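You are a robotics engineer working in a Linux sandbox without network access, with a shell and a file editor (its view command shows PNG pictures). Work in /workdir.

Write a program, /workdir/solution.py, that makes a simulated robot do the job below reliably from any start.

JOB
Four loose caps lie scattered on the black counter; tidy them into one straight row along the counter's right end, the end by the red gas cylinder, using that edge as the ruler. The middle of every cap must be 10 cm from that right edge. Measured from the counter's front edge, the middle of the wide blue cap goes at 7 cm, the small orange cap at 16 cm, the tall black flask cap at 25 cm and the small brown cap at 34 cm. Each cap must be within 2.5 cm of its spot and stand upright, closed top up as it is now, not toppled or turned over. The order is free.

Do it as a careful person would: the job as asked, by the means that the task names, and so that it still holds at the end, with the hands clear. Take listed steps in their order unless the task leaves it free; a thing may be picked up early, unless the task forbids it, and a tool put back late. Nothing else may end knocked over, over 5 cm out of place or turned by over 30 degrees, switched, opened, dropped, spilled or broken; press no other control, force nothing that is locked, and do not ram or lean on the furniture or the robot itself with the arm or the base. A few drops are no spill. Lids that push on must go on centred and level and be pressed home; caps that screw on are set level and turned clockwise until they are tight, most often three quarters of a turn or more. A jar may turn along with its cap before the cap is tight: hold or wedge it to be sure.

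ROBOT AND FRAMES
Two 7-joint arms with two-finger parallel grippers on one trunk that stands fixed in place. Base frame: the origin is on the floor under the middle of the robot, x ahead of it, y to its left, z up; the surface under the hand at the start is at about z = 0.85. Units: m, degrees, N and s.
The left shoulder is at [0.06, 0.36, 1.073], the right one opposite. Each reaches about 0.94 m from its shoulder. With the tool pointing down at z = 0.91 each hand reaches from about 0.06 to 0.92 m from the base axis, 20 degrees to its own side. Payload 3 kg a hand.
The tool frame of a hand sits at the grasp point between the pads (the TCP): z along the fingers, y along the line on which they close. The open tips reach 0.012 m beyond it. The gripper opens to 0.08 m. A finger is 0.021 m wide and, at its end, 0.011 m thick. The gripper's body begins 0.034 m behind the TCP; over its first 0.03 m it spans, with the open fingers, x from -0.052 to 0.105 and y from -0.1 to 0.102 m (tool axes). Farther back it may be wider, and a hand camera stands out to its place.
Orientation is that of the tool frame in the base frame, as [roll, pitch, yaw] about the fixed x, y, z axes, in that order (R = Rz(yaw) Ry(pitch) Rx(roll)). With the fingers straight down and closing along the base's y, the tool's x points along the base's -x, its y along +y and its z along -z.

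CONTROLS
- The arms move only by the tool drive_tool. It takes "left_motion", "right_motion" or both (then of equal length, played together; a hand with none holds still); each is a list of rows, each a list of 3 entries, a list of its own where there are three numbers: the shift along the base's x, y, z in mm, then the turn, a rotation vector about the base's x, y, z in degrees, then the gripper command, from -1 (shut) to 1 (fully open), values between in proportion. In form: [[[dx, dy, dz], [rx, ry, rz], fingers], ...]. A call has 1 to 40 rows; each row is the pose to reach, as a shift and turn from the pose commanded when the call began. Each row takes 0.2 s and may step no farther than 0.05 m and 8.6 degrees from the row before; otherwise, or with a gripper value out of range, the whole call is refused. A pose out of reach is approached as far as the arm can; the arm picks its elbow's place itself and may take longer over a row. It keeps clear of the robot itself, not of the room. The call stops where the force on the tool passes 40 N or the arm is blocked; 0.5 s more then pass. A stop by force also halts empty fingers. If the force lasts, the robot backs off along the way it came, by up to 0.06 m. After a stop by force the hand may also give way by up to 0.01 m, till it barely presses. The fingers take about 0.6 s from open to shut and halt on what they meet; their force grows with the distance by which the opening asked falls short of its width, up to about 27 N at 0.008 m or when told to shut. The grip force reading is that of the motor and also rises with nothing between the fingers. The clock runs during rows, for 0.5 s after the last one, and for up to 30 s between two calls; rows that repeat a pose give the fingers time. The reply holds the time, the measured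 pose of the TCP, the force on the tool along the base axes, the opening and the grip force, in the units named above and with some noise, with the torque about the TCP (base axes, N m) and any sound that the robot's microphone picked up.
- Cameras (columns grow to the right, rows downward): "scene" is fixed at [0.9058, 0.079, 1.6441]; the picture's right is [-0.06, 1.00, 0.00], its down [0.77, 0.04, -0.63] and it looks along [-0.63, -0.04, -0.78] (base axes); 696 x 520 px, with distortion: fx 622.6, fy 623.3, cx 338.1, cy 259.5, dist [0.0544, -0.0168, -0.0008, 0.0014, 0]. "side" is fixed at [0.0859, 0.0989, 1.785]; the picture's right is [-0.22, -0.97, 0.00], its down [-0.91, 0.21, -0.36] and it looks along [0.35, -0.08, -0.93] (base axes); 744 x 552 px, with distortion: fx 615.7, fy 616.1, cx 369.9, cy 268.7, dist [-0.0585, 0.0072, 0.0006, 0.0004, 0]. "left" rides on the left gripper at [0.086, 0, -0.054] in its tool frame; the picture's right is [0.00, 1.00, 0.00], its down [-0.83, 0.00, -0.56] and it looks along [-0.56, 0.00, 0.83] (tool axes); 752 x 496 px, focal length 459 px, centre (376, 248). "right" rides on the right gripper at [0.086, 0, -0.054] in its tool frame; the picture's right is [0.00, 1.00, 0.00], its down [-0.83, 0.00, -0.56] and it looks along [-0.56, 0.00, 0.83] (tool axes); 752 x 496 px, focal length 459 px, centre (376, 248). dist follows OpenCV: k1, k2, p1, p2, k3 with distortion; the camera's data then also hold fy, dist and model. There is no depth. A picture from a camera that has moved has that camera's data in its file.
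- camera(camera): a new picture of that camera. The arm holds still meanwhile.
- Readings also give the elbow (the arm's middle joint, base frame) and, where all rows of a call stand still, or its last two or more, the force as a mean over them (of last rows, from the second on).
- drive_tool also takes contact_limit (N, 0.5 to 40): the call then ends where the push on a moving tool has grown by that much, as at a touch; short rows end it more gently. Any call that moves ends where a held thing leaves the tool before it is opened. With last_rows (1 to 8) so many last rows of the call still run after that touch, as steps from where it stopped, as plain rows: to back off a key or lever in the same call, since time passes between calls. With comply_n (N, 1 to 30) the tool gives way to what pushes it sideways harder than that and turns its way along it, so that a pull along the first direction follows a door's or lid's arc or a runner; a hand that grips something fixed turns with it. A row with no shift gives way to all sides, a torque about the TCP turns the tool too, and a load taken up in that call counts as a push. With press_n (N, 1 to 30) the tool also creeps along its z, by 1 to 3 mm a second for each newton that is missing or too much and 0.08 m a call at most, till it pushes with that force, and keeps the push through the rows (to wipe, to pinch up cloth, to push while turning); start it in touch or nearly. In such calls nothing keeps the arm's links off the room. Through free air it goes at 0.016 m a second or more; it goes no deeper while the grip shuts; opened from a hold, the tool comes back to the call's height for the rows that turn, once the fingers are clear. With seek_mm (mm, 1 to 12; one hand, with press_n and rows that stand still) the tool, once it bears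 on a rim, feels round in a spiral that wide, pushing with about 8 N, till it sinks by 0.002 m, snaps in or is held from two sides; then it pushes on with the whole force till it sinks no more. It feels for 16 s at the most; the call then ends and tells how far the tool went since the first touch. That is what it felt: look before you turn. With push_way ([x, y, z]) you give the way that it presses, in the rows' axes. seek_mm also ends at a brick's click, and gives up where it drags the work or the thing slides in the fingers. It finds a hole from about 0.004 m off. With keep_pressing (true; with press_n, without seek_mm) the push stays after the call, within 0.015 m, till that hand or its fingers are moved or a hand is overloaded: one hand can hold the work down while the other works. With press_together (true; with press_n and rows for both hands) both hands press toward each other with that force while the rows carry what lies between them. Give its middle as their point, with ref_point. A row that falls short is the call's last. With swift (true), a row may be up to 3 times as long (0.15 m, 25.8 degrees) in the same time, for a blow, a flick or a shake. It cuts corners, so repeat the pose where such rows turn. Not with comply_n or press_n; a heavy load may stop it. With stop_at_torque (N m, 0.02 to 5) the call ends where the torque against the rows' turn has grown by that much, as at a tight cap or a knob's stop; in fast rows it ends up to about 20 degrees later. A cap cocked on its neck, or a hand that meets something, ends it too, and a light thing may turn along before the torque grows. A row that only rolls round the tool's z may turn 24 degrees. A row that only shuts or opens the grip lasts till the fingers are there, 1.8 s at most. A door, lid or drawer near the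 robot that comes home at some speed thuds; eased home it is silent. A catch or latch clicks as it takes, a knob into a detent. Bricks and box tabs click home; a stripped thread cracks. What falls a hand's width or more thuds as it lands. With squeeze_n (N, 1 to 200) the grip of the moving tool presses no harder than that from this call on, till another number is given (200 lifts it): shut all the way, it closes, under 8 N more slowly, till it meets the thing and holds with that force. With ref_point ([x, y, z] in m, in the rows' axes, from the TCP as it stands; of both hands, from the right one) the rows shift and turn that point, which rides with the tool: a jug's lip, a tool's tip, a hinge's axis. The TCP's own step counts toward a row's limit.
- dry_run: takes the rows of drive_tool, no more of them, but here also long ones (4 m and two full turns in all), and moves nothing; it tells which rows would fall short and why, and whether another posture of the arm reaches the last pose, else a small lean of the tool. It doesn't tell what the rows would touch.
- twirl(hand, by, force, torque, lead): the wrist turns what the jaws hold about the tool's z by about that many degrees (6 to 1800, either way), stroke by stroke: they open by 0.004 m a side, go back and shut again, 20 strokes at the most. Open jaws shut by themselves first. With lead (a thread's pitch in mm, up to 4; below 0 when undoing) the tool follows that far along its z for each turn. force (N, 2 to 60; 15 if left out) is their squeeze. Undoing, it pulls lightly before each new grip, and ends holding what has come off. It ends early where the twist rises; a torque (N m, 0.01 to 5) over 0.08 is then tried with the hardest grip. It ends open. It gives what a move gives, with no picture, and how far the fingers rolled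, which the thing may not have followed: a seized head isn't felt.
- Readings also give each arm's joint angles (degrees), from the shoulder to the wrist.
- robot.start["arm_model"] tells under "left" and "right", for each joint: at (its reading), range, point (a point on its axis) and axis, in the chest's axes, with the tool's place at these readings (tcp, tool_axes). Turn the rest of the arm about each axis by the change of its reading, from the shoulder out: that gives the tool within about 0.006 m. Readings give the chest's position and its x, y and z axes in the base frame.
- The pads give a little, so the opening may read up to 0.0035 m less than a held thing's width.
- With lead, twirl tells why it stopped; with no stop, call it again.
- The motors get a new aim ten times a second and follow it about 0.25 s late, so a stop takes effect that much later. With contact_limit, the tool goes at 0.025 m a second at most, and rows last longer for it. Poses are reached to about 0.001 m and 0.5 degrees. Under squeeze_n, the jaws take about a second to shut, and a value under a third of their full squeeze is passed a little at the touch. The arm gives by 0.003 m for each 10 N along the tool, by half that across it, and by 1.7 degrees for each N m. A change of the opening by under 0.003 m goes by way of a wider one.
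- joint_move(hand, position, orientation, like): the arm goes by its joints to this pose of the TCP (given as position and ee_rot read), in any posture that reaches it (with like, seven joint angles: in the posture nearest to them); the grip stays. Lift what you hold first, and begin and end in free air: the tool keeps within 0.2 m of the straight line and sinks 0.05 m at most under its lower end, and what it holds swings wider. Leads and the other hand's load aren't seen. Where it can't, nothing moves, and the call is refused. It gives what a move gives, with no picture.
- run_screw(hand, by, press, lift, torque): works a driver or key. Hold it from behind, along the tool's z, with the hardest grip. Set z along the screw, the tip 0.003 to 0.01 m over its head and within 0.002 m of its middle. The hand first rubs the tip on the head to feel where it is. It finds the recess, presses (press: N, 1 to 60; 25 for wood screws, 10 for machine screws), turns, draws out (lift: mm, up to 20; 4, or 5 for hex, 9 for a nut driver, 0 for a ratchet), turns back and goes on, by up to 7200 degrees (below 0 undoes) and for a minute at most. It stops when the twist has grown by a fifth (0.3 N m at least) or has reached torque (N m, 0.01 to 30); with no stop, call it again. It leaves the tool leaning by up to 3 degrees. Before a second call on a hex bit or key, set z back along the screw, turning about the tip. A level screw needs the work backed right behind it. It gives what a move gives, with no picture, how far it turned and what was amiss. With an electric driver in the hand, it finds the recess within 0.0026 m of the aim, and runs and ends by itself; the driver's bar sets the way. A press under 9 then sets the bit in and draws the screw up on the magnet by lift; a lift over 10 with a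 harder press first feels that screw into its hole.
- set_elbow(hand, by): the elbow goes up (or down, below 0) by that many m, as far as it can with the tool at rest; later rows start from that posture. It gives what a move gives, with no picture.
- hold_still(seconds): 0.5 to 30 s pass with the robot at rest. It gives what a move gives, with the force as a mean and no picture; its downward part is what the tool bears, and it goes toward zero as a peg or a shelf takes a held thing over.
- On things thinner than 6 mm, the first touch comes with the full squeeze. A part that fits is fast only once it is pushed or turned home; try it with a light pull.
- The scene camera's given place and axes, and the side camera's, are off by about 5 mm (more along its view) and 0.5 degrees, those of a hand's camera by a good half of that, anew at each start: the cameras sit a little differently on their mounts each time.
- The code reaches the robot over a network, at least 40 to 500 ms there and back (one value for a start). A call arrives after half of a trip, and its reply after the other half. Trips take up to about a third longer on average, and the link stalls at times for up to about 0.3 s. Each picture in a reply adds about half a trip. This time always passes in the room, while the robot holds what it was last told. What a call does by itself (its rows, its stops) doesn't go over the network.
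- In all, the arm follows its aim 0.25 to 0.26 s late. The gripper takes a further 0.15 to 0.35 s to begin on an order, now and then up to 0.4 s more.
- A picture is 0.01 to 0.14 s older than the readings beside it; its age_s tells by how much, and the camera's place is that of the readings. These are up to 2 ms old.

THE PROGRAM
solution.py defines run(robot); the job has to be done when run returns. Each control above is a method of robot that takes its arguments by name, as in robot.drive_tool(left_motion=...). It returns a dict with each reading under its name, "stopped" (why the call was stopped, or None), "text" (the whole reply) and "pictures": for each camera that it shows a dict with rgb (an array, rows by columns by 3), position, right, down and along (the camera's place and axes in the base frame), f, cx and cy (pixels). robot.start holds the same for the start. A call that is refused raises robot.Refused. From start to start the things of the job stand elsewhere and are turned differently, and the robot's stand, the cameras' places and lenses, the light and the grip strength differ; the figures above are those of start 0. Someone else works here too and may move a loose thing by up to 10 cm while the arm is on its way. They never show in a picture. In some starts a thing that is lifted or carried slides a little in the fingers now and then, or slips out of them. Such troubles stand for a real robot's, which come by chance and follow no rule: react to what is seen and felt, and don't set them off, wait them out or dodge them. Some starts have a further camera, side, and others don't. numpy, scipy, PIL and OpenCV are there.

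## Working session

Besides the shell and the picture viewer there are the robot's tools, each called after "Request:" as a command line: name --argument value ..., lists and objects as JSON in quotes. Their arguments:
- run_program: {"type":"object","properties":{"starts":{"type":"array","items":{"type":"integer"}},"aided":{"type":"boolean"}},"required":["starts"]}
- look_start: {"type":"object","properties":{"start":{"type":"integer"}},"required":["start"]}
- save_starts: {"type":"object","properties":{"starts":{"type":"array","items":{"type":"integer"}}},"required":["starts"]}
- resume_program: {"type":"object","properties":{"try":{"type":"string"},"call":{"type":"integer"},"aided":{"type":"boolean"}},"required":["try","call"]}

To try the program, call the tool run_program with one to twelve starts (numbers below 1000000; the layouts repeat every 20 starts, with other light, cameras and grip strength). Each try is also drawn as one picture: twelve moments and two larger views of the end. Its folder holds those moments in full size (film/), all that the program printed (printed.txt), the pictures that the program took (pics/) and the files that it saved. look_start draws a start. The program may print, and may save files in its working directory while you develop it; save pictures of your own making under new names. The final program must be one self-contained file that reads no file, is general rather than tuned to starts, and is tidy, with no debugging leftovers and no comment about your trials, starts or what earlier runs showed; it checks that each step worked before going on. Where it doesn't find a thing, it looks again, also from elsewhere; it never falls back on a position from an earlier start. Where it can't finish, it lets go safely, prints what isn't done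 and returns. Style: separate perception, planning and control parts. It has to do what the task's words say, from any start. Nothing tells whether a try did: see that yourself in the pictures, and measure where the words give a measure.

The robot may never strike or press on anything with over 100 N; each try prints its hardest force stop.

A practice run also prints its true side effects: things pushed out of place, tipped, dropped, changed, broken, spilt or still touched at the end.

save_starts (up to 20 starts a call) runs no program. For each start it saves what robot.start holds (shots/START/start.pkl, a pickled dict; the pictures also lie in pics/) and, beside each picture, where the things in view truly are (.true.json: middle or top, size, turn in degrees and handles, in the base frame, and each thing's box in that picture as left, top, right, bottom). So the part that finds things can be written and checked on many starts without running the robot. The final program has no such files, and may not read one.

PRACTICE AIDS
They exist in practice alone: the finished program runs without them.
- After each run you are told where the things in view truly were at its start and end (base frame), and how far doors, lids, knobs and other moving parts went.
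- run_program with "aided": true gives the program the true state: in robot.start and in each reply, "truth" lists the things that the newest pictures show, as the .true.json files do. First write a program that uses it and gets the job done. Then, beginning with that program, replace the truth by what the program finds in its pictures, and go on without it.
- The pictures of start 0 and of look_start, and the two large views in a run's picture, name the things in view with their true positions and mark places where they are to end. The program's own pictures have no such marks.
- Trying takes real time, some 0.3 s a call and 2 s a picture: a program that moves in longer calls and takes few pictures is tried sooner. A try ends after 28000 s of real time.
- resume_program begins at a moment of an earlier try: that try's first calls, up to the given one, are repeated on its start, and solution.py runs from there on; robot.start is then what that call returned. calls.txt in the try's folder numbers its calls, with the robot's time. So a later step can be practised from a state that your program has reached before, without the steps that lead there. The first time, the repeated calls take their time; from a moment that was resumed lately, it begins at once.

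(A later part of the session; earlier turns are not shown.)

View /workdir/runs/013_start6/film.png

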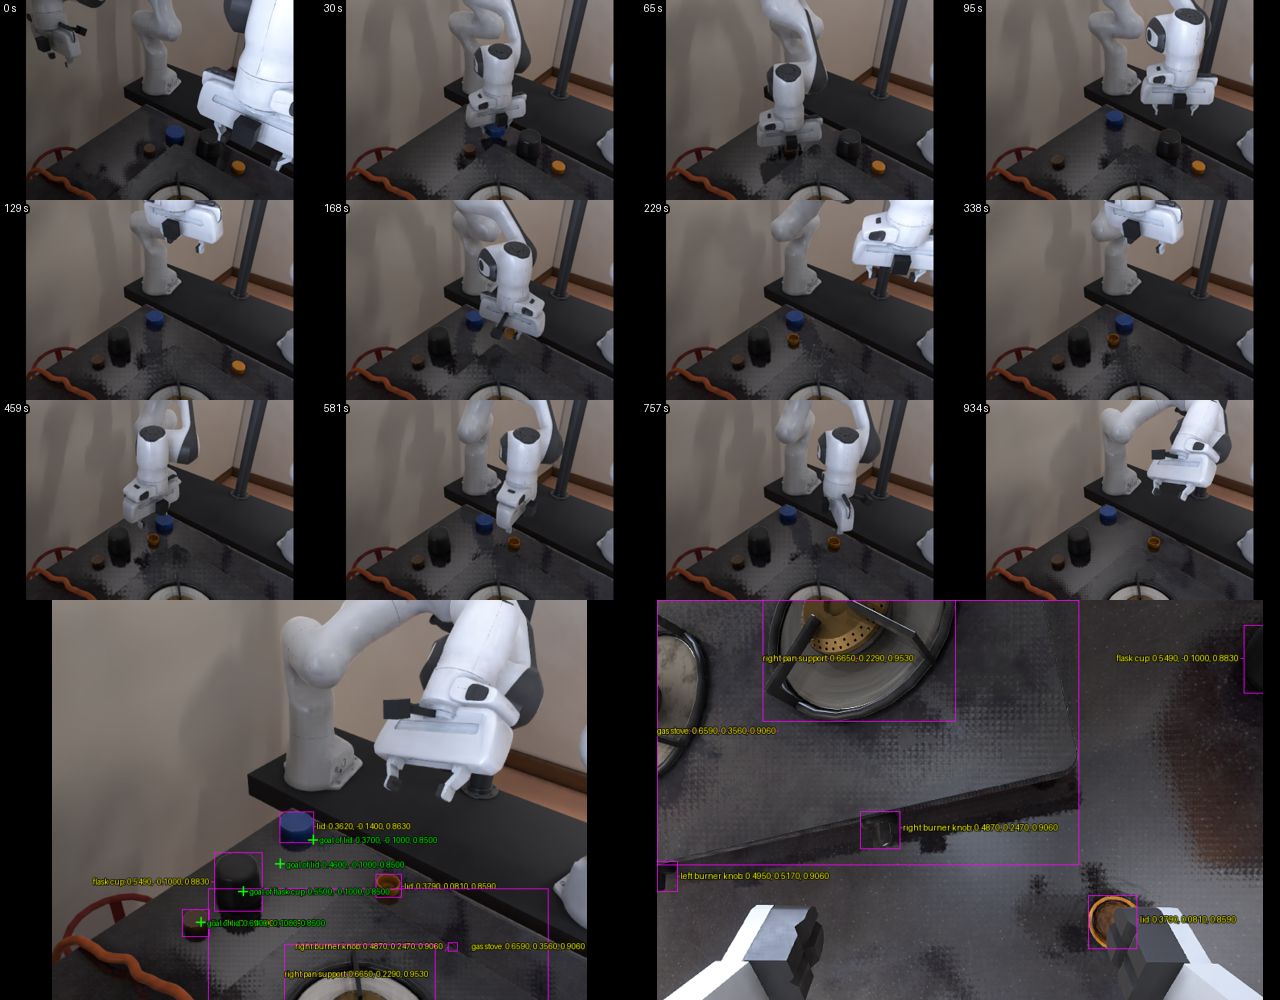

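```bash
cd /workdir && n=$(grep -n "wasn't gripped" runs/013_start6/trace.txt | head -1 | cut -d: -f1); sed -n "$((n-22)),$((n+5))p" runs/013_start6/trace.txt | grep -v sightings| cut -c1-300; for s in 4 7 8 9 1; do echo == $s; grep -E "^# (locate|choose|note)" runs/013_start$s/trace.txt | cut -c1-270;  grep -E "^# move.*False|stopped in" runs/013_start$s/trace.txt | cut -c1-200; done
```

```text
# move 0.0s (True, array([  0.3792,   0.0808,   1.01  , 230.    ,   0.    ]), 'err mm', array([-0.1, -0.8, -0.2]))
drive_tool 6 {} 836.2 [0.3795, 0.0796, 0.9545] [179.7, -0.1, 49.9] w 0.0799 F [-0.4, -0.5, -0.3] j [-87.4, -10.2, 141.0, 126.9, 8.6, 45.4, -182.0] 
# move 0.0s (True, array([  0.3792,   0.0808,   0.955 , 230.    ,   0.    ]), 'err mm', array([ 0.3, -1.2, -0.5]))
hold_still  {'seconds': 0.5} 837.6 [0.3795, 0.0796, 0.9547] [179.7, -0.1, 49.9] w 0.0799 F [0.2, 0.2, 0.3] j [-87.4, -10.2, 141.0, 126.9, 8.6, 45.4, -182.0] 
camera taken
  truth [([0.64, -0.1, 0.859], 0.018, 0), ([0.549, -0.1, 0.883], 0.066, 0), ([0.379, 0.081, 0.859], 0.018, 180), ([0.362, -0.14, 0.863], 0.026, 0)]
# look_closely 4.9s ('orange', [], ([0.0774, 0.2792], 180, 180))
drive_tool 12 {} 847.0 [0.3791, 0.0798, 0.9553] [179.4, -49.6, 50.5] w 0.0569 F [-0.1, -0.3, 1.3] j [-92.0, -13.0, 146.7, 152.6, -0.7, -32.8, -170.9] 
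# move 0.0s (True, array([  0.3784,   0.0793,   0.955 , 230.    ,  50.    ]), 'err mm', array([0.7, 0.5, 0.3]))
hold_still  {'seconds': 0.5} 848.4 [0.3791, 0.0798, 0.9553] [179.4, -49.6, 50.5] w 0.0569 F [0.0, 0.2, 0.5] j [-92.0, -13.0, 146.7, 152.6, -0.7, -32.8, -170.9] 
drive_tool 2 {} 849.7 [0.378, 0.0787, 0.9552] [179.4, -49.6, 50.5] w 0.0569 F [0.0, -0.3, 0.0] j [-91.8, -12.8, 146.6, 152.9, -0.4, -33.0, -171.1] 
# settle_at 0.0s [-0.4 -0.6]
drive_tool 21 {'contact_limit': 6} 851.5 [0.3789, 0.0794, 0.9561] [179.4, -49.6, 50.5] w 0.0569 F [0.3, 0.4, 0.2] j [-91.8, -12.8, 146.5, 152.7, -0.5, -32.7, -171.1] 
drive_tool 1 {} 853.4 [0.3788, 0.0794, 0.9561] [179.4, -49.6, 50.5] w 0.0 F [0.3, 0.4, -0.1] j [-91.8, -12.7, 146.5, 152.7, -0.5, -32.7, -171.1] 
drive_tool 1 {} 854.4 [0.3788, 0.0794, 0.9562] [179.4, -49.6, 50.5] w 0.0 F [-0.7, 0.4, -1.0] j [-91.8, -12.7, 146.5, 152.7, -0.5, -32.7, -171.1] 
drive_tool 1 {} 856.1 [0.3788, 0.0794, 0.9562] [179.4, -49.6, 50.5] w 0.0576 F [0.0, -1.0, -0.9] j [-91.8, -12.7, 146.5, 152.7, -0.5, -32.7, -171.1] 
drive_tool 12 {} 858.7 [0.3792, 0.0788, 1.0514] [179.8, -49.8, 50.5] w 0.0576 F [0.8, 0.3, 0.0] j [-98.5, 4.9, 162.3, 149.9, 38.9, -18.3, -209.9] 
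# move 0.0s (False, array([  0.3777,   0.0787,   1.01  , 230.    ,  50.    ]), 'err mm', array([ 1.5,  0.1, 41.4]))
# note_mishap 0.0s ('orange', "wasn't gripped")
drive_tool 22 {} 860.3 [0.3798, 0.0782, 1.0501] [-179.5, -49.9, 49.4] w 0.0796 F [0.0, -0.9, 0.2] j [-98.0, 4.8, 161.5, 150.1, 37.8, -18.6, -208.3] 
drive_tool 22 {} 861.4 [0.3805, 0.0781, 1.0505] [-178.7, -50.5, 47.5] w 0.0796 F [0.2, -0.7, -0.1] j [-98.0, 4.3, 162.0, 149.9, 39.3, -19.7, -208.0] 
# move 0.0s (False, array([ 0.431,  0.05 ,  1.22 ,  0.   , 15.   ]), 'err mm', array([ -50.5,   28.1, -169.5]))
hold_still  {'seconds': 0.5} 862.8 [0.3804, 0.0781, 1.0504] [-178.8, -50.5, 47.5] w 0.0796 F [0.3, -0.6, 0.3] j [-98.0, 4.3, 162.0, 149.9, 39.2, -19.7, -208.0] 
camera taken
== 4
# locate_caps 8.1s ({'blue': ([0.0648, 0.1014], 0, 0), 'orange': ([0.1675, 0.156], 180, 0), 'black': ([0.2429, 0.0979], 0, 0), 'brown': ([0.3308, 0.0995], 0, 0)}, 'lost', [], 'doubt', ['orange'])
# choose_move 43.2s ('black', [[0.6, -0.152, 0.897, 80.0, 0.0], [0.617, -0.04, 0.897, 80.0, 0.0], [0.437, -0.01, 0.897, 80.0, 0.0]], 0.037000000000000005, np.float64(2.199512631937527))
# locate_caps 14.3s ({'blue': ([0.0644, 0.1015], 0, 0), 'orange': ([0.1673, 0.1561], 180, 0), 'black': ([0.0812, 0.2394], 0, 0), 'brown': ([0.3303, 0.0998], 0, 0)}, 'lost', [], 'doubt', ['orange'])
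# choose_move 7.3s ('orange', [[0.524, -0.094, 0.869, -50.0, 50.0], [0.541, -0.132, 0.87, -50.0, 9.0], [0.557, -0.17, 0.872, -50.0, -32.0]], 0.025, np.float64(8.256273002165797))
# locate_caps 14.1s ({'blue': ([0.0647, 0.1013], 0, 0), 'orange': ([0.2001, 0.0714], 90, 310), 'black': ([0.0812, 0.2392], 0, 0), 'brown': ([0.3307, 0.0994], 0, 0)}, 'lost', [], 'doubt', ['orange'])
# choose_move 2.6s ('orange', [[0.563, -0.186, 0.87, 130.0, -32.0], [0.557, -0.174, 0.87, 50.0, 9.0], [0.557, -0.17, 0.871, -30.0, 50.0]], 0.025, np.float64(2.7554014211119187))
# locate_caps 14.1s ({'blue': ([0.0649, 0.101], 0, 0), 'orange': ([0.201, 0.0806], 0, 0), 'black': ([0.0811, 0.2387], 0, 0), 'brown': ([0.3309, 0.0992], 0, 0)}, 'lost', [], 'doubt', [])
# choose_move 0.6s ('orange', [[0.558, -0.169, 0.865, 0.0, 0.0], [0.538, -0.16, 0.865, 0.0, 0.0], [0.517, -0.15, 0.865, 0.0, 0.0]], 0.025, np.float64(0.35465141837164527))
# locate_caps 1.6s ({'blue': ([0.0649, 0.1012], 0, 0), 'orange': ([0.1599, 0.0918], 0, 0), 'black': ([0.0809, 0.2387], 0, 0), 'brown': ([0.3304, 0.0994], 0, 0)}, 'lost', [], 'doubt', [])
# choose_move 0.4s ('black', [[0.438, -0.011, 0.897, 30.0, 0.0], [0.567, -0.09, 0.897, 30.0, 0.0], [0.607, -0.15, 0.897, 30.0, 0.0]], 0.037000000000000005, np.float64(1.3835510827728197))
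# locate_caps 1.6s ({'blue': ([0.0648, 0.1012], 0, 0), 'orange': ([0.1599, 0.0918], 0, 0), 'black': ([0.2497, 0.0984], 0, 0), 'brown': ([0.3309, 0.0993], 0, 0)}, 'lost', [], 'doubt', [])
drive_tool 12 {'contact_limit': 4} 472.4 [0.5558, -0.1691, 0.8709] [-179.7, -50.1, 149.7] w 0.0382 F [0.1, 0.2, 0.0] j [-124.5, -55.7, 121.3, 96.2, 61.2, 110.4, 8.5] stopped in row 12 (right hand): th
== 7
# locate_caps 7.3s ({'blue': ([0.0697, 0.1012], 0, 0), 'orange': ([0.1423, 0.1789], 180, 0), 'black': ([0.2502, 0.0979], 0, 0), 'brown': ([0.3407, 0.1005], 0, 0)}, 'lost', [], 'doubt', ['orange'])
# choose_move 45.0s ('blue', [[0.371, -0.049, 0.868, 50.0, 0.0], [0.361, 0.135, 0.868, 50.0, 0.0], [0.361, 0.19, 0.868, 50.0, 0.0]], 0.026, np.float64(1.4682934685154336))
# locate_caps 14.0s ({'blue': ([0.0608, 0.3391], 0, 0), 'orange': ([0.1424, 0.1789], 180, 0), 'black': ([0.2502, 0.0977], 0, 0), 'brown': ([0.3404, 0.1002], 0, 0)}, 'lost', [], 'doubt', ['orange'])
# choose_move 6.1s ('orange', [[0.443, 0.029, 0.869, 170.0, 50.0], [0.412, -0.001, 0.87, 150.0, 9.0], [0.381, -0.03, 0.872, 130.0, -32.0]], 0.025, np.float64(8.377495758856936))
# locate_caps 13.2s ({'blue': ([0.0607, 0.3398], 0, 0), 'orange': ([0.0794, 0.1277], 90, 130), 'black': ([0.2502, 0.0983], 0, 0), 'brown': ([0.3404, 0.1009], 0, 0)}, 'lost', [], 'doubt', ['orange'])
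# choose_move 1.6s ('orange', [[0.374, -0.015, 0.87, 130.0, 50.0], [0.381, -0.026, 0.871, 130.0, 9.0], [0.381, -0.03, 0.871, 130.0, -32.0]], 0.025, np.float64(1.4706802893244257))
# locate_caps 13.3s ({'blue': ([0.0607, 0.3393], 0, 0), 'orange': ([0.0804, 0.1203], 0, 0), 'black': ([0.2477, 0.0991], 0, 0), 'brown': ([0.3404, 0.1006], 0, 0)}, 'lost', [], 'doubt', [])
# choose_move 0.6s ('orange', [[0.381, -0.03, 0.867, 150.0, 16.0], [0.421, -0.04, 0.867, 150.0, 16.0], [0.461, -0.05, 0.867, 150.0, 16.0]], 0.025, np.float64(1.8955048534653152))
# locate_caps 1.6s ({'blue': ([0.0608, 0.3393], 0, 0), 'orange': ([0.1605, 0.1004], 0, 0), 'black': ([0.2502, 0.0979], 0, 0), 'brown': ([0.3404, 0.1007], 0, 0)}, 'lost', [], 'doubt', [])
# choose_move 0.4s ('blue', [[0.362, 0.189, 0.868, 40.0, 0.0], [0.366, 0.07, 0.868, 40.0, 0.0], [0.371, -0.05, 0.868, 40.0, 0.0]], 0.026, np.float64(1.4806472761486804))
# locate_caps 1.6s ({'blue': ([0.0712, 0.1013], 0, 0), 'orange': ([0.1604, 0.1008], 0, 0), 'black': ([0.2502, 0.0982], 0, 0), 'brown': ([0.3404, 0.1009], 0, 0)}, 'lost', [], 'doubt', [])
drive_tool 12 {'contact_limit': 4} 592.3 [0.371, -0.0493, 0.8689] [180.0, -0.2, -140.2] w 0.0639 F [-0.4, 0.1, 0.3] j [-77.7, -7.7, 124.9, 148.7, 13.8, 27.7, -4.7] stopped in row 12 (right hand): the 
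== 8
# locate_caps 8.3s ({'blue': ([0.0703, 0.0987], 0, 0), 'orange': ([0.0799, 0.4398], 0, 0), 'black': ([0.0677, 0.3261], 0, 0), 'brown': ([0.3455, 0.1041], 180, 0)}, 'lost', [], 'doubt', ['brown'])
# choose_move 19.4s ('brown', [[0.644, -0.046, 0.869, -30.0, -32.0], [0.582, -0.058, 0.87, -35.0, 9.0], [0.519, -0.07, 0.872, -40.0, 50.0]], 0.025, np.float64(8.172793826890647))
# locate_caps 14.6s ({'blue': ([0.0702, 0.0988], 0, 0), 'orange': ([0.0798, 0.4397], 0, 0), 'black': ([0.0673, 0.3256], 0, 0), 'brown': ([0.215, 0.0834], 90, 140)}, 'lost', [], 'doubt', ['brown'])
# choose_move 13.3s ('brown', [[0.507, -0.061, 0.87, -40.0, -32.0], [0.517, -0.068, 0.87, -40.0, 9.0], [0.519, -0.07, 0.871, -40.0, 50.0]], 0.025, np.float64(1.2798023380369772))
# locate_caps 14.6s ({'blue': ([0.0702, 0.0985], 0, 0), 'orange': ([0.0799, 0.4398], 0, 0), 'black': ([0.0682, 0.3261], 0, 0), 'brown': ([0.2231, 0.0803], 0, 0)}, 'lost', [], 'doubt', [])
# choose_move 3.9s ('brown', [[0.522, -0.07, 0.867, 0.0, -12.0], [0.581, -0.06, 0.867, 0.0, -12.0], [0.639, -0.05, 0.867, 0.0, -12.0]], 0.025, np.float64(1.1852141200067772))
# locate_caps 1.5s ({'blue': ([0.0702, 0.0988], 0, 0), 'orange': ([0.0798, 0.4402], 0, 0), 'black': ([0.0677, 0.3263], 0, 0), 'brown': ([0.3412, 0.0993], 0, 0)}, 'lost', [], 'doubt', [])
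# choose_move 2.2s ('black', [[0.367, 0.176, 0.897, 40.0, 0.0], [0.459, 0.06, 0.897, 40.0, 0.0], [0.549, -0.05, 0.897, 40.0, 0.0]], 0.037000000000000005, np.float64(1.7906638803780344))
# locate_caps 1.5s ({'blue': ([0.0702, 0.0985], 0, 0), 'orange': ([0.0801, 0.4394], 0, 0), 'black': ([0.2513, 0.0999], 0, 0), 'brown': ([0.3407, 0.0989], 0, 0)}, 'lost', [], 'doubt', [])
# choose_move 1.1s ('orange', [[0.379, 0.289, 0.867, 0.0, -12.0], [0.419, 0.12, 0.867, 0.0, -12.0], [0.459, -0.05, 0.867, 0.0, -12.0]], 0.025, np.float64(4.4094734150027275))
# locate_caps 1.5s ({'blue': ([0.0701, 0.0986], 0, 0), 'orange': ([0.1603, 0.1001], 0, 0), 'black': ([0.2514, 0.1], 0, 0), 'brown': ([0.3409, 0.0992], 0, 0)}, 'lost', [], 'doubt', [])
drive_tool 12 {'contact_limit': 4} 224.4 [0.5187, -0.0697, 0.8723] [179.6, -49.9, 140.1] w 0.038 F [-1.1, 0.4, 1.6] j [-4.9, 33.6, 26.7, 110.7, 30.2, 68.8, 42.5] stopped in row 12 (right hand): the fo
drive_tool 12 {'contact_limit': 4} 311.0 [0.5194, -0.0691, 0.8716] [-179.7, -50.1, 139.5] w 0.0381 F [-0.2, 0.8, 0.1] j [21.8, 31.2, -2.7, 108.8, 44.0, 76.9, 34.3] stopped in row 12 (right hand): the 
drive_tool 15 {'contact_limit': 4} 417.9 [0.5492, -0.0506, 0.8973] [-179.9, 0.0, -139.9] w 0.0714 F [0.0, 0.4, 0.0] j [23.0, 19.2, 9.4, 120.9, -4.9, 40.2, -4.3] stopped in row 15 (right hand): the for
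== 9
# locate_caps 12.0s ({'blue': ([0.0712, 0.1018], 0, 0), 'orange': ([0.08, 0.4404], 0, 0), 'brown': ([0.3395, 0.0995], 0, 0)}, 'lost', ['black'], 'doubt', ['black'])
# choose_move 0.7s ('orange', [[0.381, 0.19, 0.865, 30.0, 0.0], [0.421, 0.02, 0.865, 30.0, 0.0], [0.461, -0.15, 0.865, 30.0, 0.0]], np.float64(0.03949999999999998), np.float64(4.326852466024899))
# note_mishap 0.0s ('orange', 'touched down too early and was taken back')
# locate_caps 27.3s ({'blue': ([0.0713, 0.1013], 0, 0), 'orange': ([0.0803, 0.4393], 0, 180), 'brown': ([0.3397, 0.0993], 0, 0), 'black': ([0.2329, 0.0961], 90, 77)}, 'lost', [], 'doubt', ['black'])
# choose_move 6.4s ('black', [[0.534, -0.154, 0.887, 77.0, 0.0], [0.527, -0.162, 0.887, 103.5, 0.0], [0.521, -0.17, 0.887, 130.0, 0.0]], 0.037000000000000005, np.float64(6.872465269870023))
# locate_caps 15.0s ({'blue': ([0.0714, 0.1015], 0, 0), 'orange': ([0.0803, 0.4402], 0, 0), 'brown': ([0.3397, 0.0992], 0, 0), 'black': ([0.2214, 0.0793], 90, 130)}, 'lost', [], 'doubt', ['black'])
# choose_move 8.5s ('black', [[0.501, -0.145, 0.887, -50.0, -32.0], [0.522, -0.17, 0.902, -50.0, 13.0], [0.521, -0.17, 0.917, -50.0, 58.0]], 0.037000000000000005, np.float64(0.25681475279881155))
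# locate_caps 16.1s ({'blue': ([0.0714, 0.1018], 0, 0), 'orange': ([0.0802, 0.4408], 0, 0), 'brown': ([0.3394, 0.0997], 0, 0), 'black': ([0.2209, 0.081], 0, 0)}, 'lost', [], 'doubt', [])
# choose_move 1.8s ('black', [[0.522, -0.169, 0.897, 20.0, 0.0], [0.536, -0.159, 0.897, 20.0, 0.0], [0.551, -0.15, 0.897, 20.0, 0.0]], 0.037000000000000005, np.float64(0.21770006970370379))
# locate_caps 1.6s ({'blue': ([0.0712, 0.1015], 0, 0), 'orange': ([0.0802, 0.4405], 0, 0), 'brown': ([0.3394, 0.0994], 0, 0), 'black': ([0.2507, 0.0992], 0, 0)}, 'lost', [], 'doubt', [])
# choose_move 0.8s ('orange', [[0.381, 0.191, 0.867, 0.0, -12.0], [0.421, 0.02, 0.867, 0.0, -12.0], [0.461, -0.15, 0.867, 0.0, -12.0]], 0.025, np.float64(4.581751995430575))
# locate_caps 1.5s ({'blue': ([0.0713, 0.1017], 0, 0), 'orange': ([0.1594, 0.1003], 0, 0), 'brown': ([0.3394, 0.0994], 0, 0), 'black': ([0.2507, 0.0992], 0, 0)}, 'lost', [], 'doubt', [])
drive_tool 15 {'contact_limit': 4} 294.8 [0.461, -0.1503, 0.9053] [-179.9, -0.3, -150.1] w 0.0381 F [0.0, 0.2, 0.5] j [-79.8, -1.8, 107.7, 146.1, 3.0, 33.7, -4.5] stopped in row 2 (right hand): the fo
drive_tool 15 {'contact_limit': 4} 296.7 [0.4612, -0.1501, 0.8867] [-180.0, -0.3, -150.1] w 0.0381 F [-0.4, 0.3, 0.3] j [-83.7, -9.0, 113.2, 145.9, 15.7, 31.9, -13.6] stopped in row 6 (right hand): th
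drive_tool 15 {'contact_limit': 4} 404.9 [0.5207, -0.1703, 0.8882] [179.6, 0.1, -50.3] w 0.0726 F [0.6, -0.2, -0.1] j [-104.8, -15.3, 128.5, 136.8, 20.6, 35.8, -122.0] stopped in row 15 (right hand): 
drive_tool 15 {'contact_limit': 4} 493.2 [0.521, -0.1698, 0.9182] [179.9, -58.0, 130.5] w 0.073 F [1.1, -0.1, -0.9] j [-133.8, -32.4, 135.2, 113.6, 59.3, 98.8, 23.7] stopped in row 15 (right hand): th
== 1
# locate_caps 11.9s ({'orange': ([0.0812, 0.4396], 0, 0), 'black': ([0.0713, 0.3294], 0, 0), 'brown': ([0.2013, 0.1894], 0, 0)}, 'lost', ['blue'], 'doubt', ['blue'])
# choose_move 8.0s ('brown', [[0.5, 0.039, 0.867, 40.0, -12.0], [0.509, -0.015, 0.867, 28.384, -12.0], [0.639, -0.05, 0.867, 0.0, -12.0]], 0.025, np.float64(1.8274019079595933))
# locate_caps 15.0s ({'orange': ([0.0813, 0.4399], 0, 0), 'black': ([0.0714, 0.3295], 0, 0), 'brown': ([0.3402, 0.1012], 0, 0), 'blue': ([0.0881, 0.0796], 90, 320)}, 'lost', [], 'doubt', ['blue'])
# choose_move 14.4s ('blue', [[0.392, -0.074, 0.883, -40.0, 58.0], [0.383, -0.07, 0.876, -40.0, 13.0], [0.379, -0.07, 0.869, -40.0, -32.0]], 0.026, np.float64(0.320553772021255))
# locate_caps 14.7s ({'orange': ([0.0809, 0.44], 0, 0), 'black': ([0.0712, 0.3296], 0, 0), 'brown': ([0.3399, 0.1015], 0, 0), 'blue': ([0.0812, 0.0812], 0, 0)}, 'lost', [], 'doubt', [])
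# choose_move 5.0s ('black', [[0.37, 0.18, 0.897, 40.0, 0.0], [0.434, 0.085, 0.897, 40.0, 0.0], [0.549, -0.05, 0.897, 40.0, 0.0]], 0.037000000000000005, np.float64(1.7950143097377727))
# locate_caps 1.6s ({'orange': ([0.0815, 0.4401], 0, 0), 'black': ([0.2512, 0.1008], 0, 0), 'brown': ([0.3402, 0.1014], 0, 0), 'blue': ([0.0814, 0.0804], 0, 0)}, 'lost', [], 'doubt', [])
# choose_move 1.9s ('orange', [[0.381, 0.29, 0.867, 140.0, 16.0], [0.42, 0.12, 0.867, 175.0, 16.0], [0.459, -0.05, 0.867, 210.0, 16.0]], 0.025, np.float64(4.2242480846199975))
# locate_caps 1.7s ({'orange': ([0.1614, 0.1013], 0, 0), 'black': ([0.2512, 0.1005], 0, 0), 'brown': ([0.3404, 0.1012], 0, 0), 'blue': ([0.0814, 0.0802], 0, 0)}, 'lost', [], 'doubt', [])
# choose_move 0.3s ('blue', [[0.38, -0.07, 0.868, 40.0, 0.0], [0.375, -0.06, 0.868, 40.0, 0.0], [0.369, -0.05, 0.868, 40.0, 0.0]], 0.026, np.float64(0.1489517634006273))
# locate_caps 1.6s ({'orange': ([0.1611, 0.1013], 0, 0), 'black': ([0.2509, 0.1004], 0, 0), 'brown': ([0.3402, 0.1013], 0, 0), 'blue': ([0.0693, 0.0986], 0, 0)}, 'lost', [], 'doubt', [])
drive_tool 12 {'contact_limit': 4} 452.0 [0.46, -0.0483, 0.8689] [180.0, -16.2, 30.2] w 0.038 F [0.7, -0.5, 0.1] j [-9.9, 16.5, 41.2, 142.3, -50.7, 13.5, -133.2] stopped in row 12 (right hand): the fo
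drive_tool 12 {'contact_limit': 4} 501.2 [0.3692, -0.0504, 0.8681] [179.7, 0.1, -140.1] w 0.0652 F [0.1, 0.3, 0.8] j [-75.7, -7.8, 123.1, 149.2, 15.1, 27.2, -5.8] stopped in row 12 (right hand): the f
```

```bash
cd /workdir && ls dev runs && wc -l dev/main.py && sed -n 1,420p dev/main.py
```

```text
dev:
cands.pkl
crops.py
data.py
exp_prepare.py
exp_slip.py
exp_tip.py
hand.py
main.py
main_v1.py
mont.py
mounts.pkl
mounts2.pkl
per.py
probe_base.py
t1.py
t2.py
t3.py
t4.py
t5.py
t6.py
t7.py
t8.py
tdata.py
tfall.py
tfall2.py
tmount.py
tper.py
tplan.py
tr.py
tstress.py
wrap.py

runs:
002_start0
003_start0
004_start0
005_start0
005_start1
005_start10
005_start11
005_start2
005_start3
005_start4
005_start5
005_start6
005_start7
005_start8
005_start9
006_start0
006_start1
007_start12
007_start13
007_start14
007_start15
007_start16
007_start17
007_start18
007_start19
007_start2
007_start3
007_start4
007_start5
008_start0
008_start13
008_start14
008_start15
008_start16
008_start4
009_start13
009_start4
010_start0
011_start10
011_start2
011_start3
011_start4
011_start5
011_start6
011_start7
011_start8
012_start110
012_start13
012_start131
012_start152
012_start26
012_start47
012_start68
012_start89
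013_start0
013_start1
013_start2
013_start3
013_start4
013_start5
013_start6
013_start7
013_start8
013_start9
1211 dev/main.py
"""Tidy four loose caps into a row along the right end of the counter.

The right hand's camera finds the counter's corner, the stove, its hose and the caps.
A planner picks the order, the hand's attitude and a low, clear path for each cap.
Every step is checked by touch, grip width or a new picture, and redone if need be.
"""
import functools
import itertools
from collections import Counter
from dataclasses import dataclass, field, replace

import cv2
import numpy as np
from scipy.optimize import least_squares
from scipy.spatial.transform import Rotation


# ======================================================================================
# The job, the things and the robot (m and degrees)
# ======================================================================================

@dataclass(frozen=True)
class Cap:
    name: str
    from_front: float   # its place in the row
    grip_height: float  # of the TCP over the counter
    profile: tuple      # (height, radius) from the open rim up to the closed top

    @property
    def radius(self):
        return self.profile[0][1]

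    @property
    def height(self):
        return self.profile[-1][0]


SMALL_PROFILE = ((0, 0.0196), (0.016, 0.0192), (0.018, 0.0175))
BLUE = Cap("blue", 0.07, 0.018, ((0, 0.0327), (0.024, 0.032), (0.026, 0.031)))
ORANGE = Cap("orange", 0.16, 0.0155, SMALL_PROFILE)
BLACK = Cap("black", 0.25, 0.047,
            ((0, 0.0372), (0.025, 0.0355), (0.061, 0.0335), (0.0645, 0.0317), (0.066, 0.026)))
BROWN = Cap("brown", 0.34, 0.0155, SMALL_PROFILE)
CAPS = (BLUE, ORANGE, BLACK, BROWN)
UPRIGHT, LYING, UPSIDE_DOWN = 0, 90, 180
FROM_RIGHT = 0.10
ALLOWED_ERROR = 0.025
ACCEPTED_ERROR = 0.010

COUNTER_Z = 0.85
COUNTER_NOSE = 0.003  # the rounded front edge reaches this far beyond where it shows
STOVE_HEIGHT = 0.083
STOVE_SIZE = np.array([0.33, 0.57])
STOVE_BURNERS = (0.155, 0.425)  # from its right side; the knobs lie in front of them

SHOULDER = np.array([0.06, -0.36, 1.073])
WRIST_LENGTH = 0.21
WRIST_REACH = 0.775
WRIST_TURN = (-110, 195)  # the hand's yaw relative to its bearing from the shoulder
MAX_OPENING = 0.08
SQUEEZE = 0.0055  # by how much the opening asked falls short of a held cap's width
CAMERA_AT = np.array([0.086, 0.0, -0.054])
CAMERA_AXES = np.array([[0, 1, 0], [-0.8273, 0, -0.5617], [-0.5617, 0, 0.8273]])
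LEFT_HAND_REST = np.array([0.28, 0.62, 1.25])
TRAVEL_Z = COUNTER_Z + 0.16
HOVER = 0.087  # over a cap's top, for a close look


class Failure(Exception):
    """The job can't be taken any further."""


# ======================================================================================
# Geometry
# ======================================================================================

def direction(degrees):
    angle = np.radians(degrees)
    return np.stack([np.cos(angle), np.sin(angle)], -1)


def circle(count):
    return direction(np.linspace(0, 360, count, endpoint=False))


def quarter_turn(vectors):
    return vectors[..., ::-1] * [-1, 1]


def at_height(xy, z):
    return np.concatenate([xy, np.broadcast_to(z, xy.shape[:-1])[..., None]], -1)


def distance(a, b):
    return np.linalg.norm(np.subtract(a, b), axis=-1)


def mesh(first, second):
    return np.stack(np.meshgrid(first, second, indexing="ij"), -1)


@dataclass
class Frame:
    """A front right corner; local coordinates run (to the back, to the left)."""
    origin: np.ndarray
    yaw: float

    @property
    def axes(self):
        return direction([self.yaw, self.yaw + 90])

    def to_base(self, local):
        return self.origin + np.asarray(local) @ self.axes

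    def to_local(self, xy):
        return (xy - self.origin) @ self.axes.T


@dataclass(frozen=True, eq=False)
class Stance:
    """How a cap rests: where its middle is, and how far and where to its closed top is tipped."""
    xy: np.ndarray
    lean: float = UPRIGHT
    heading: float = 0.0

    def is_like(self, other, tolerance):
        """Whether the two look the same in outline, whichever end is the open one."""
        if self.lean == other.lean == LYING:
            same_axis = abs(direction(self.heading) @ direction(other.heading)) > 0.97
        else:
            same_axis = LYING not in (self.lean, other.lean)
        return same_axis and distance(self.xy, other.xy) < tolerance

    def turned_over(self):
        return Stance(self.xy, 180 - self.lean, self.heading + 180)


def tipping(heading_and_lean):
    return Rotation.from_euler("ZY", heading_and_lean, degrees=True).as_matrix()


def rings(cap, stance, count=72):
    """Points (ring, point, xyz) on the cap's outside, from the open rim to the closed top."""
    points = np.array([at_height(radius * circle(count), z - cap.height / 2) for z, radius in cap.profile])
    points = points @ tipping([stance.heading, stance.lean]).T
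    return points + [*stance.xy, COUNTER_Z - points[..., 2].min()]


def pose(xy, z, yaw, tilt=0.0):
    """A hand pose. At yaw 0 the camera is on the robot's side; a positive tilt raises it."""
    return np.array([xy[0], xy[1], z, yaw, tilt], float)


def attitude(poses):
    """Tool rotation matrices of one or more poses."""
    return tipping(poses[..., 3:]) * [-1, 1, -1]


# ======================================================================================
# Perception
# ======================================================================================

PLAN_CELL = 0.002
PLAN_GRID = mesh(np.arange(0.1, 1.0, PLAN_CELL), np.arange(-0.55, 0.75, PLAN_CELL))


def sample(image, px):
    """Bilinear look-up of pixels (..., 2); zero outside the image."""
    flat = px.reshape(-1, 2).astype(np.float32)
    padded = np.pad(flat, ((0, -len(flat) % 512), (0, 0))).reshape(-1, 512, 2)
    values = cv2.remap(image, padded, None, cv2.INTER_LINEAR).reshape(-1, *image.shape[2:])
    return values[:len(flat)].reshape(px.shape[:-1] + image.shape[2:])


def edge_field(tone, faint):
    """Per pixel (cos 2a, sin 2a, 1) of the gradient's angle a, fading out for faint edges."""
    gx = cv2.Sobel(tone, cv2.CV_32F, 1, 0, scale=1 / 8)
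    gy = cv2.Sobel(tone, cv2.CV_32F, 0, 1, scale=1 / 8)
    xx, yy, xy = (gx * gx).mean(2), (gy * gy).mean(2), (gx * gy).mean(2)
    power = xx + yy + faint ** 2
    return np.dstack([(xx - yy) / power, 2 * xy / power, np.ones_like(xx)])


class View:
    """A picture of the hand camera, taken with the fingers open."""

    def __init__(self, picture, mount):
        self.rgb = cv2.GaussianBlur(picture["rgb"].astype(np.float32), (0, 0), 0.8)
        self.focal = picture["f"]
        self.centre = np.array([picture["cx"], picture["cy"]]) - 0.5
        self.given_position = np.array(picture["position"])
        self.given_axes = np.array([picture[key] for key in ("right", "down", "along")])
        self.set_mount(mount)
        self.valid = self._outside_fingers()
        blur = 1.0 if self.position[2] > COUNTER_Z + 0.3 else 1.8
        tone = cv2.GaussianBlur(np.log(self.rgb + 15), (0, 0), blur)
        self.edges = edge_field(tone, 0.009 / blur) * self.valid[..., None]

    def set_mount(self, mount):
        """Correct the given camera pose by a shift and a turn in the camera's own axes."""
        self.position = self.given_position + mount[:3] @ self.given_axes
        self.axes = Rotation.from_rotvec(mount[3:]).as_matrix() @ self.given_axes

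    def project(self, points):
        local = (points - self.position) @ self.axes.T
        return self.centre + self.focal * local[..., :2] / np.maximum(local[..., 2:], 1e-3)

    def sees(self, points):
        return sample(self.valid, self.project(points)) > 0.99

    def edge_support(self, px, normals):
        """How well edges with these normals run through these pixels, and which are in view."""
        cos2, sin2, seen = np.moveaxis(sample(self.edges, px), -1, 0)
        nx, ny = normals[..., 0], normals[..., 1]
        return (cos2 * (nx * nx - ny * ny) + sin2 * 2 * nx * ny) / (nx * nx + ny * ny + 1e-12), seen

    def counter_grey(self, counter):
        """The counter's typical colour, as a reference for brightness and colour cast."""
        places = counter.to_base(mesh(np.arange(0.02, 0.6, 0.01), np.arange(0.02, 0.7, 0.01)))
        points = at_height(places, COUNTER_Z)
        colours = sample(self.rgb, self.project(points))[self.sees(points)]
        return np.median(colours if len(colours) else self.rgb.reshape(-1, 3), 0) + 1

    def _outside_fingers(self):
        valid = np.zeros(self.rgb.shape[:2], np.float32)
        valid[2:-2, 2:-2] = 1
        section = ((-0.005, 0.013), (0.017, 0.013), (0.032, -0.03), (-0.005, -0.03))
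        for side in (-1, 1):
            corners = [(x, side * (MAX_OPENING / 2 + y), z) for x in (-0.012, 0.012) for y, z in section]
            local = (corners - CAMERA_AT) @ CAMERA_AXES.T
            px = self.centre + self.focal * local[:, :2] / local[:, 2:]
            cv2.fillConvexPoly(valid, cv2.convexHull(px.astype(np.int32)), 0)
        return valid


# --- counter, stove and hose ----------------------------------------------------------

def find_corner(views, z, faint, length, allowed=None):
    """The right-angled corner at height z whose two edges show best in all views together."""
    edges = 0
    for view in views:
        px = view.project(at_height(PLAN_GRID, z))
        tone = cv2.GaussianBlur(sample(np.log(view.rgb + 15), px), (0, 0), 0.8)
        seen = cv2.erode(sample(view.valid, px), np.ones((7, 7))) > 0.99
        edges = edges + edge_field(tone, faint) * seen[..., None]
    cells = int(length / PLAN_CELL)
    middle = PLAN_GRID.mean((0, 1))

    def mean_along(support, seen, size):
        total, count = (cv2.boxFilter(np.float32(a), -1, size, anchor=(0, 0), borderType=cv2.BORDER_CONSTANT)
                        for a in (support, seen))
        return np.maximum(total, 0) / np.maximum(count, 1.5)

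    def best_at(yaw):
        places = Frame(middle, yaw).to_base(PLAN_GRID - middle)
        turned = sample(edges, ((places - PLAN_GRID[0, 0]) / PLAN_CELL)[..., ::-1])
        sideways = turned[..., :2] @ direction(-2 * yaw)
        score = np.sqrt(mean_along(sideways, turned[..., 2], (1, cells))
                        * mean_along(-sideways, turned[..., 2], (cells, 1)))
        if allowed is not None:
            score = score * allowed(places)
        index = np.unravel_index(np.argmax(score), score.shape)
        return score[index], Frame(places[index], yaw)

    _, rough = max(map(best_at, np.arange(-25, 25.1, 1.0)), key=lambda found: found[0])
    score, corner = max(map(best_at, rough.yaw + np.arange(-0.75, 0.8, 0.25)), key=lambda found: found[0])
    return corner if score > 0.5 else None


def find_counter(views):
    corner = find_corner(views, COUNTER_Z, 0.04, 0.4)
    return corner and Frame(corner.to_base([-COUNTER_NOSE, 0]), corner.yaw)


def find_stove(views, counter):
    return find_corner(views, COUNTER_Z + STOVE_HEIGHT, 0.015, 0.3,
                       lambda places: (counter.to_local(places) > 0.04).all(-1))


def find_hose(views, counter, stove, stances):
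    """Points (x, y, top) over the counter that look orange from every side and are no cap."""
    spots = counter.to_base(mesh(np.arange(0.01, 0.6, 0.005), np.arange(0.01, 0.6, 0.005))).reshape(-1, 2)
    spots = spots[(stove.to_local(spots) < 0).any(-1)]
    for stance in stances:
        spots = spots[distance(spots, stance.xy) > 0.05]
    greys = [view.counter_grey(counter) for view in views]
    tops = {}
    for z in COUNTER_Z + np.arange(0.005, 0.065, 0.005):
        points = at_height(spots, z)
        seen, orange = 0, 0
        for view, grey in zip(views, greys):
            red, green, blue = (sample(view.rgb, view.project(points)) / grey).T
            in_view = view.sees(points)
            seen += in_view
            orange += in_view & (red > 1.1) & (red > 2.6 * blue) & (green > 1.3 * blue)
        for xy in spots[(orange >= 2) & (orange >= 0.75 * seen)]:
            tops[tuple(np.round(xy / 0.02))] = z
    return [(0.02 * i, 0.02 * j, z) for (i, j), z in tops.items()]


# --- caps -----------------------------------------------------------------------------

SEARCH_TILE = mesh(*[0.003 * np.arange(-7, 8)] * 2)
SEARCH_MIDDLES = mesh(np.arange(0.02, 0.62, 0.045), np.arange(0.02, 0.77, 0.045))


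@dataclass
class Sighting:
    view: View
    stance: Stance
    match: float  # 1 for a clean edge all round the outline, about 0 for clutter


def contour(view, body, count=90):
    """Evenly spread points on the silhouette of a convex body, and their normals in the picture."""
    body = body.reshape(-1, 3)
    px = view.project(body)
    hull = cv2.convexHull(px.astype(np.float32), returnPoints=False)[:, 0]
    hull = np.r_[hull, hull[0]]
    arc = np.r_[0, np.cumsum(distance(px[hull[1:]], px[hull[:-1]]))]
    steps = np.linspace(0, arc[-1], count, endpoint=False)
    points = np.stack([np.interp(steps, arc, coordinate) for coordinate in body[hull].T], 1)
    px = view.project(points)
    normals = quarter_turn(np.roll(px, 1, 0) - np.roll(px, -1, 0))
    return points, normals / (np.linalg.norm(normals, axis=1, keepdims=True) + 1e-9)


def outline(view, body, count=90):
    points, normals = contour(view, body, count)
    return view.project(points), normals


def likely_stances(view, cap, lean, counter, stove, count=8):
    """The places and headings on the counter at which the picture best fits the cap's silhouette."""
    headings = np.arange(0, 180, 10) if lean == LYING else [0]
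    grid = counter.to_base(SEARCH_MIDDLES[:, None, :, None] + SEARCH_TILE[:, None])
    in_view = view.sees(at_height(grid, COUNTER_Z + cap.height / 2)) & (stove.to_local(grid) < 0).any(-1)
    scores = np.zeros(in_view.shape + (len(headings),), np.float32)
    for i, j in np.argwhere(in_view.any((1, 3))):
        middle = counter.to_base(SEARCH_MIDDLES[i, j])
        shifts = at_height(grid[i, :, j, :, None] - middle, 0.0)
        for k, heading in enumerate(headings):
            points, normals = contour(view, rings(cap, Stance(middle, lean, heading), 36), 60)
            support, _ = view.edge_support(view.project(points[::2] + shifts), normals[::2])
            scores[i, :, j, :, k] = support.mean(-1)
    score = (scores.max(-1) * in_view).reshape(len(grid) * len(SEARCH_TILE), -1)
    peaks = np.flatnonzero((score == cv2.dilate(score, np.ones((7, 7)))) & (score > 0.25))
    places, turns = grid.reshape(-1, 2), np.take(headings, scores.argmax(-1)).ravel()
    return [Stance(places[peak], lean, turns[peak]) for peak in peaks[np.argsort(-score.flat[peaks])[:count]]]


def model_edges(view, cap, stance):
    """The silhouette and, where a standing cap's top meets its side sharply, the near part of that rim."""
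    body = rings(cap, stance)
    px, normals = outline(view, body)
    if cap is BLACK or stance.lean == LYING:
        return px, normals
    rim, rim_normals = outline(view, body[-2:].mean(0) if stance.lean == UPRIGHT else body[0], 72)
    inner = np.einsum("ijk,jk->ij", px[None] - rim[:, None], normals).min(1) > 3
    return np.vstack([px, rim[inner]]), np.vstack([normals, rim_normals[inner]])


def slide_onto_edges(view, cap, stance, reach):
    """The stance shifted to where the model meets the strongest edges, and how well it does."""
    px, normals = model_edges(view, cap, stance)
    middle = at_height(stance.xy, COUNTER_Z + 0.7 * cap.height)
    px_per_m = (view.project(middle + 1e-3 * np.eye(3)[:2]) - view.project(middle)) * 1e3
    span = int(reach * np.linalg.norm(px_per_m, axis=1).sum()) + 4
    probes = px[:, None] + np.arange(-4 * span, 4 * span + 1)[:, None] / 4 * normals[:, None]
    step, along = 0.5 * normals[:, None], quarter_turn(normals)[:, None]
    change = sum(sample(view.rgb, probes + slide * along + step) - sample(view.rgb, probes + slide * along - step)
                 for slide in (-1.5, 0, 1.5))
    if cap is not BLACK:  # colour edges tell a cap from its shadow better than brightness
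        change -= 0.7 * change.mean(-1, keepdims=True)
    strength = np.linalg.norm(change, axis=-1) * sample(view.valid, probes)
    strength = (strength / (strength.max(1, keepdims=True) + 6)) ** 2
    shifts = mesh(*[np.linspace(-reach, reach, 33)] * 2).reshape(-1, 2)
    index = np.rint(4 * (shifts @ px_per_m @ normals.T + span)).astype(int)
    fit = strength[np.arange(len(px)), index].mean(1)
    return replace(stance, xy=stance.xy + shifts[np.argmax(fit)]), fit.max()


def fit_cap(view, cap, stance):
    """Fit the cap's model to the picture, near this stance; None if too little of it is in view."""
    for reach, turns in ((0.004, np.add.outer([0, 180], range(-9, 10, 3)).ravel()), (0.0015, range(-2, 3))):
        tries = [replace(stance, heading=stance.heading + turn) for turn in (turns if stance.lean == LYING else [0])]
        stance, _ = max((slide_onto_edges(view, cap, turned, reach) for turned in tries), key=lambda fit: fit[1])
    support, seen = view.edge_support(*outline(view, rings(cap, stance)))
    return Sighting(view, stance, support.sum() / seen.sum()) if seen.mean() > 0.75 else None


def cap_by_colour(sighting, shape, grey):
    """The cap that has the colour found within this outline, if any."""
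    view = sighting.view
    rim, _ = outline(view, rings(shape, sighting.stance), 24)
    px = rim.mean(0) + (rim - rim.mean(0)) * np.array([0.3, 0.55, 0.72, 0.87])[:, None, None]
    red, green, blue = (sample(view.rgb, px)[sample(view.valid, px) > 0.5] / grey).T
    warmth = np.log((red + 0.1) / (blue + 0.1))
    if np.median(warmth) < -0.4:
        return BLUE
    if np.percentile(warmth, 85) > 0.7 and np.percentile(green - blue, 75) > 0.7:
        return ORANGE
    if np.percentile(warmth, 85) > 0.26:
        return BROWN
    return BLACK if abs(np.median(warmth)) < 0.2 else None


def with_open_end_found(view, cap, stance):
    """The stance, turned over if the end that faces the camera looks like the other one.

    The open end shows a rim round a darker, unevenly lit hollow; the closed top is smooth.
    """
    body = rings(cap, stance, 36)
    ends = body[[0, -1]].mean(1)
    toward_camera = view.position - ends.mean(0)
    facing = (ends[1] - ends[0]) @ toward_camera / cap.height / np.linalg.norm(toward_camera)
    if stance.lean == LYING and (abs(facing) < 0.3 or cap is BLACK):  # the black one's taper tells
        return stance

    def tone(radii):
```

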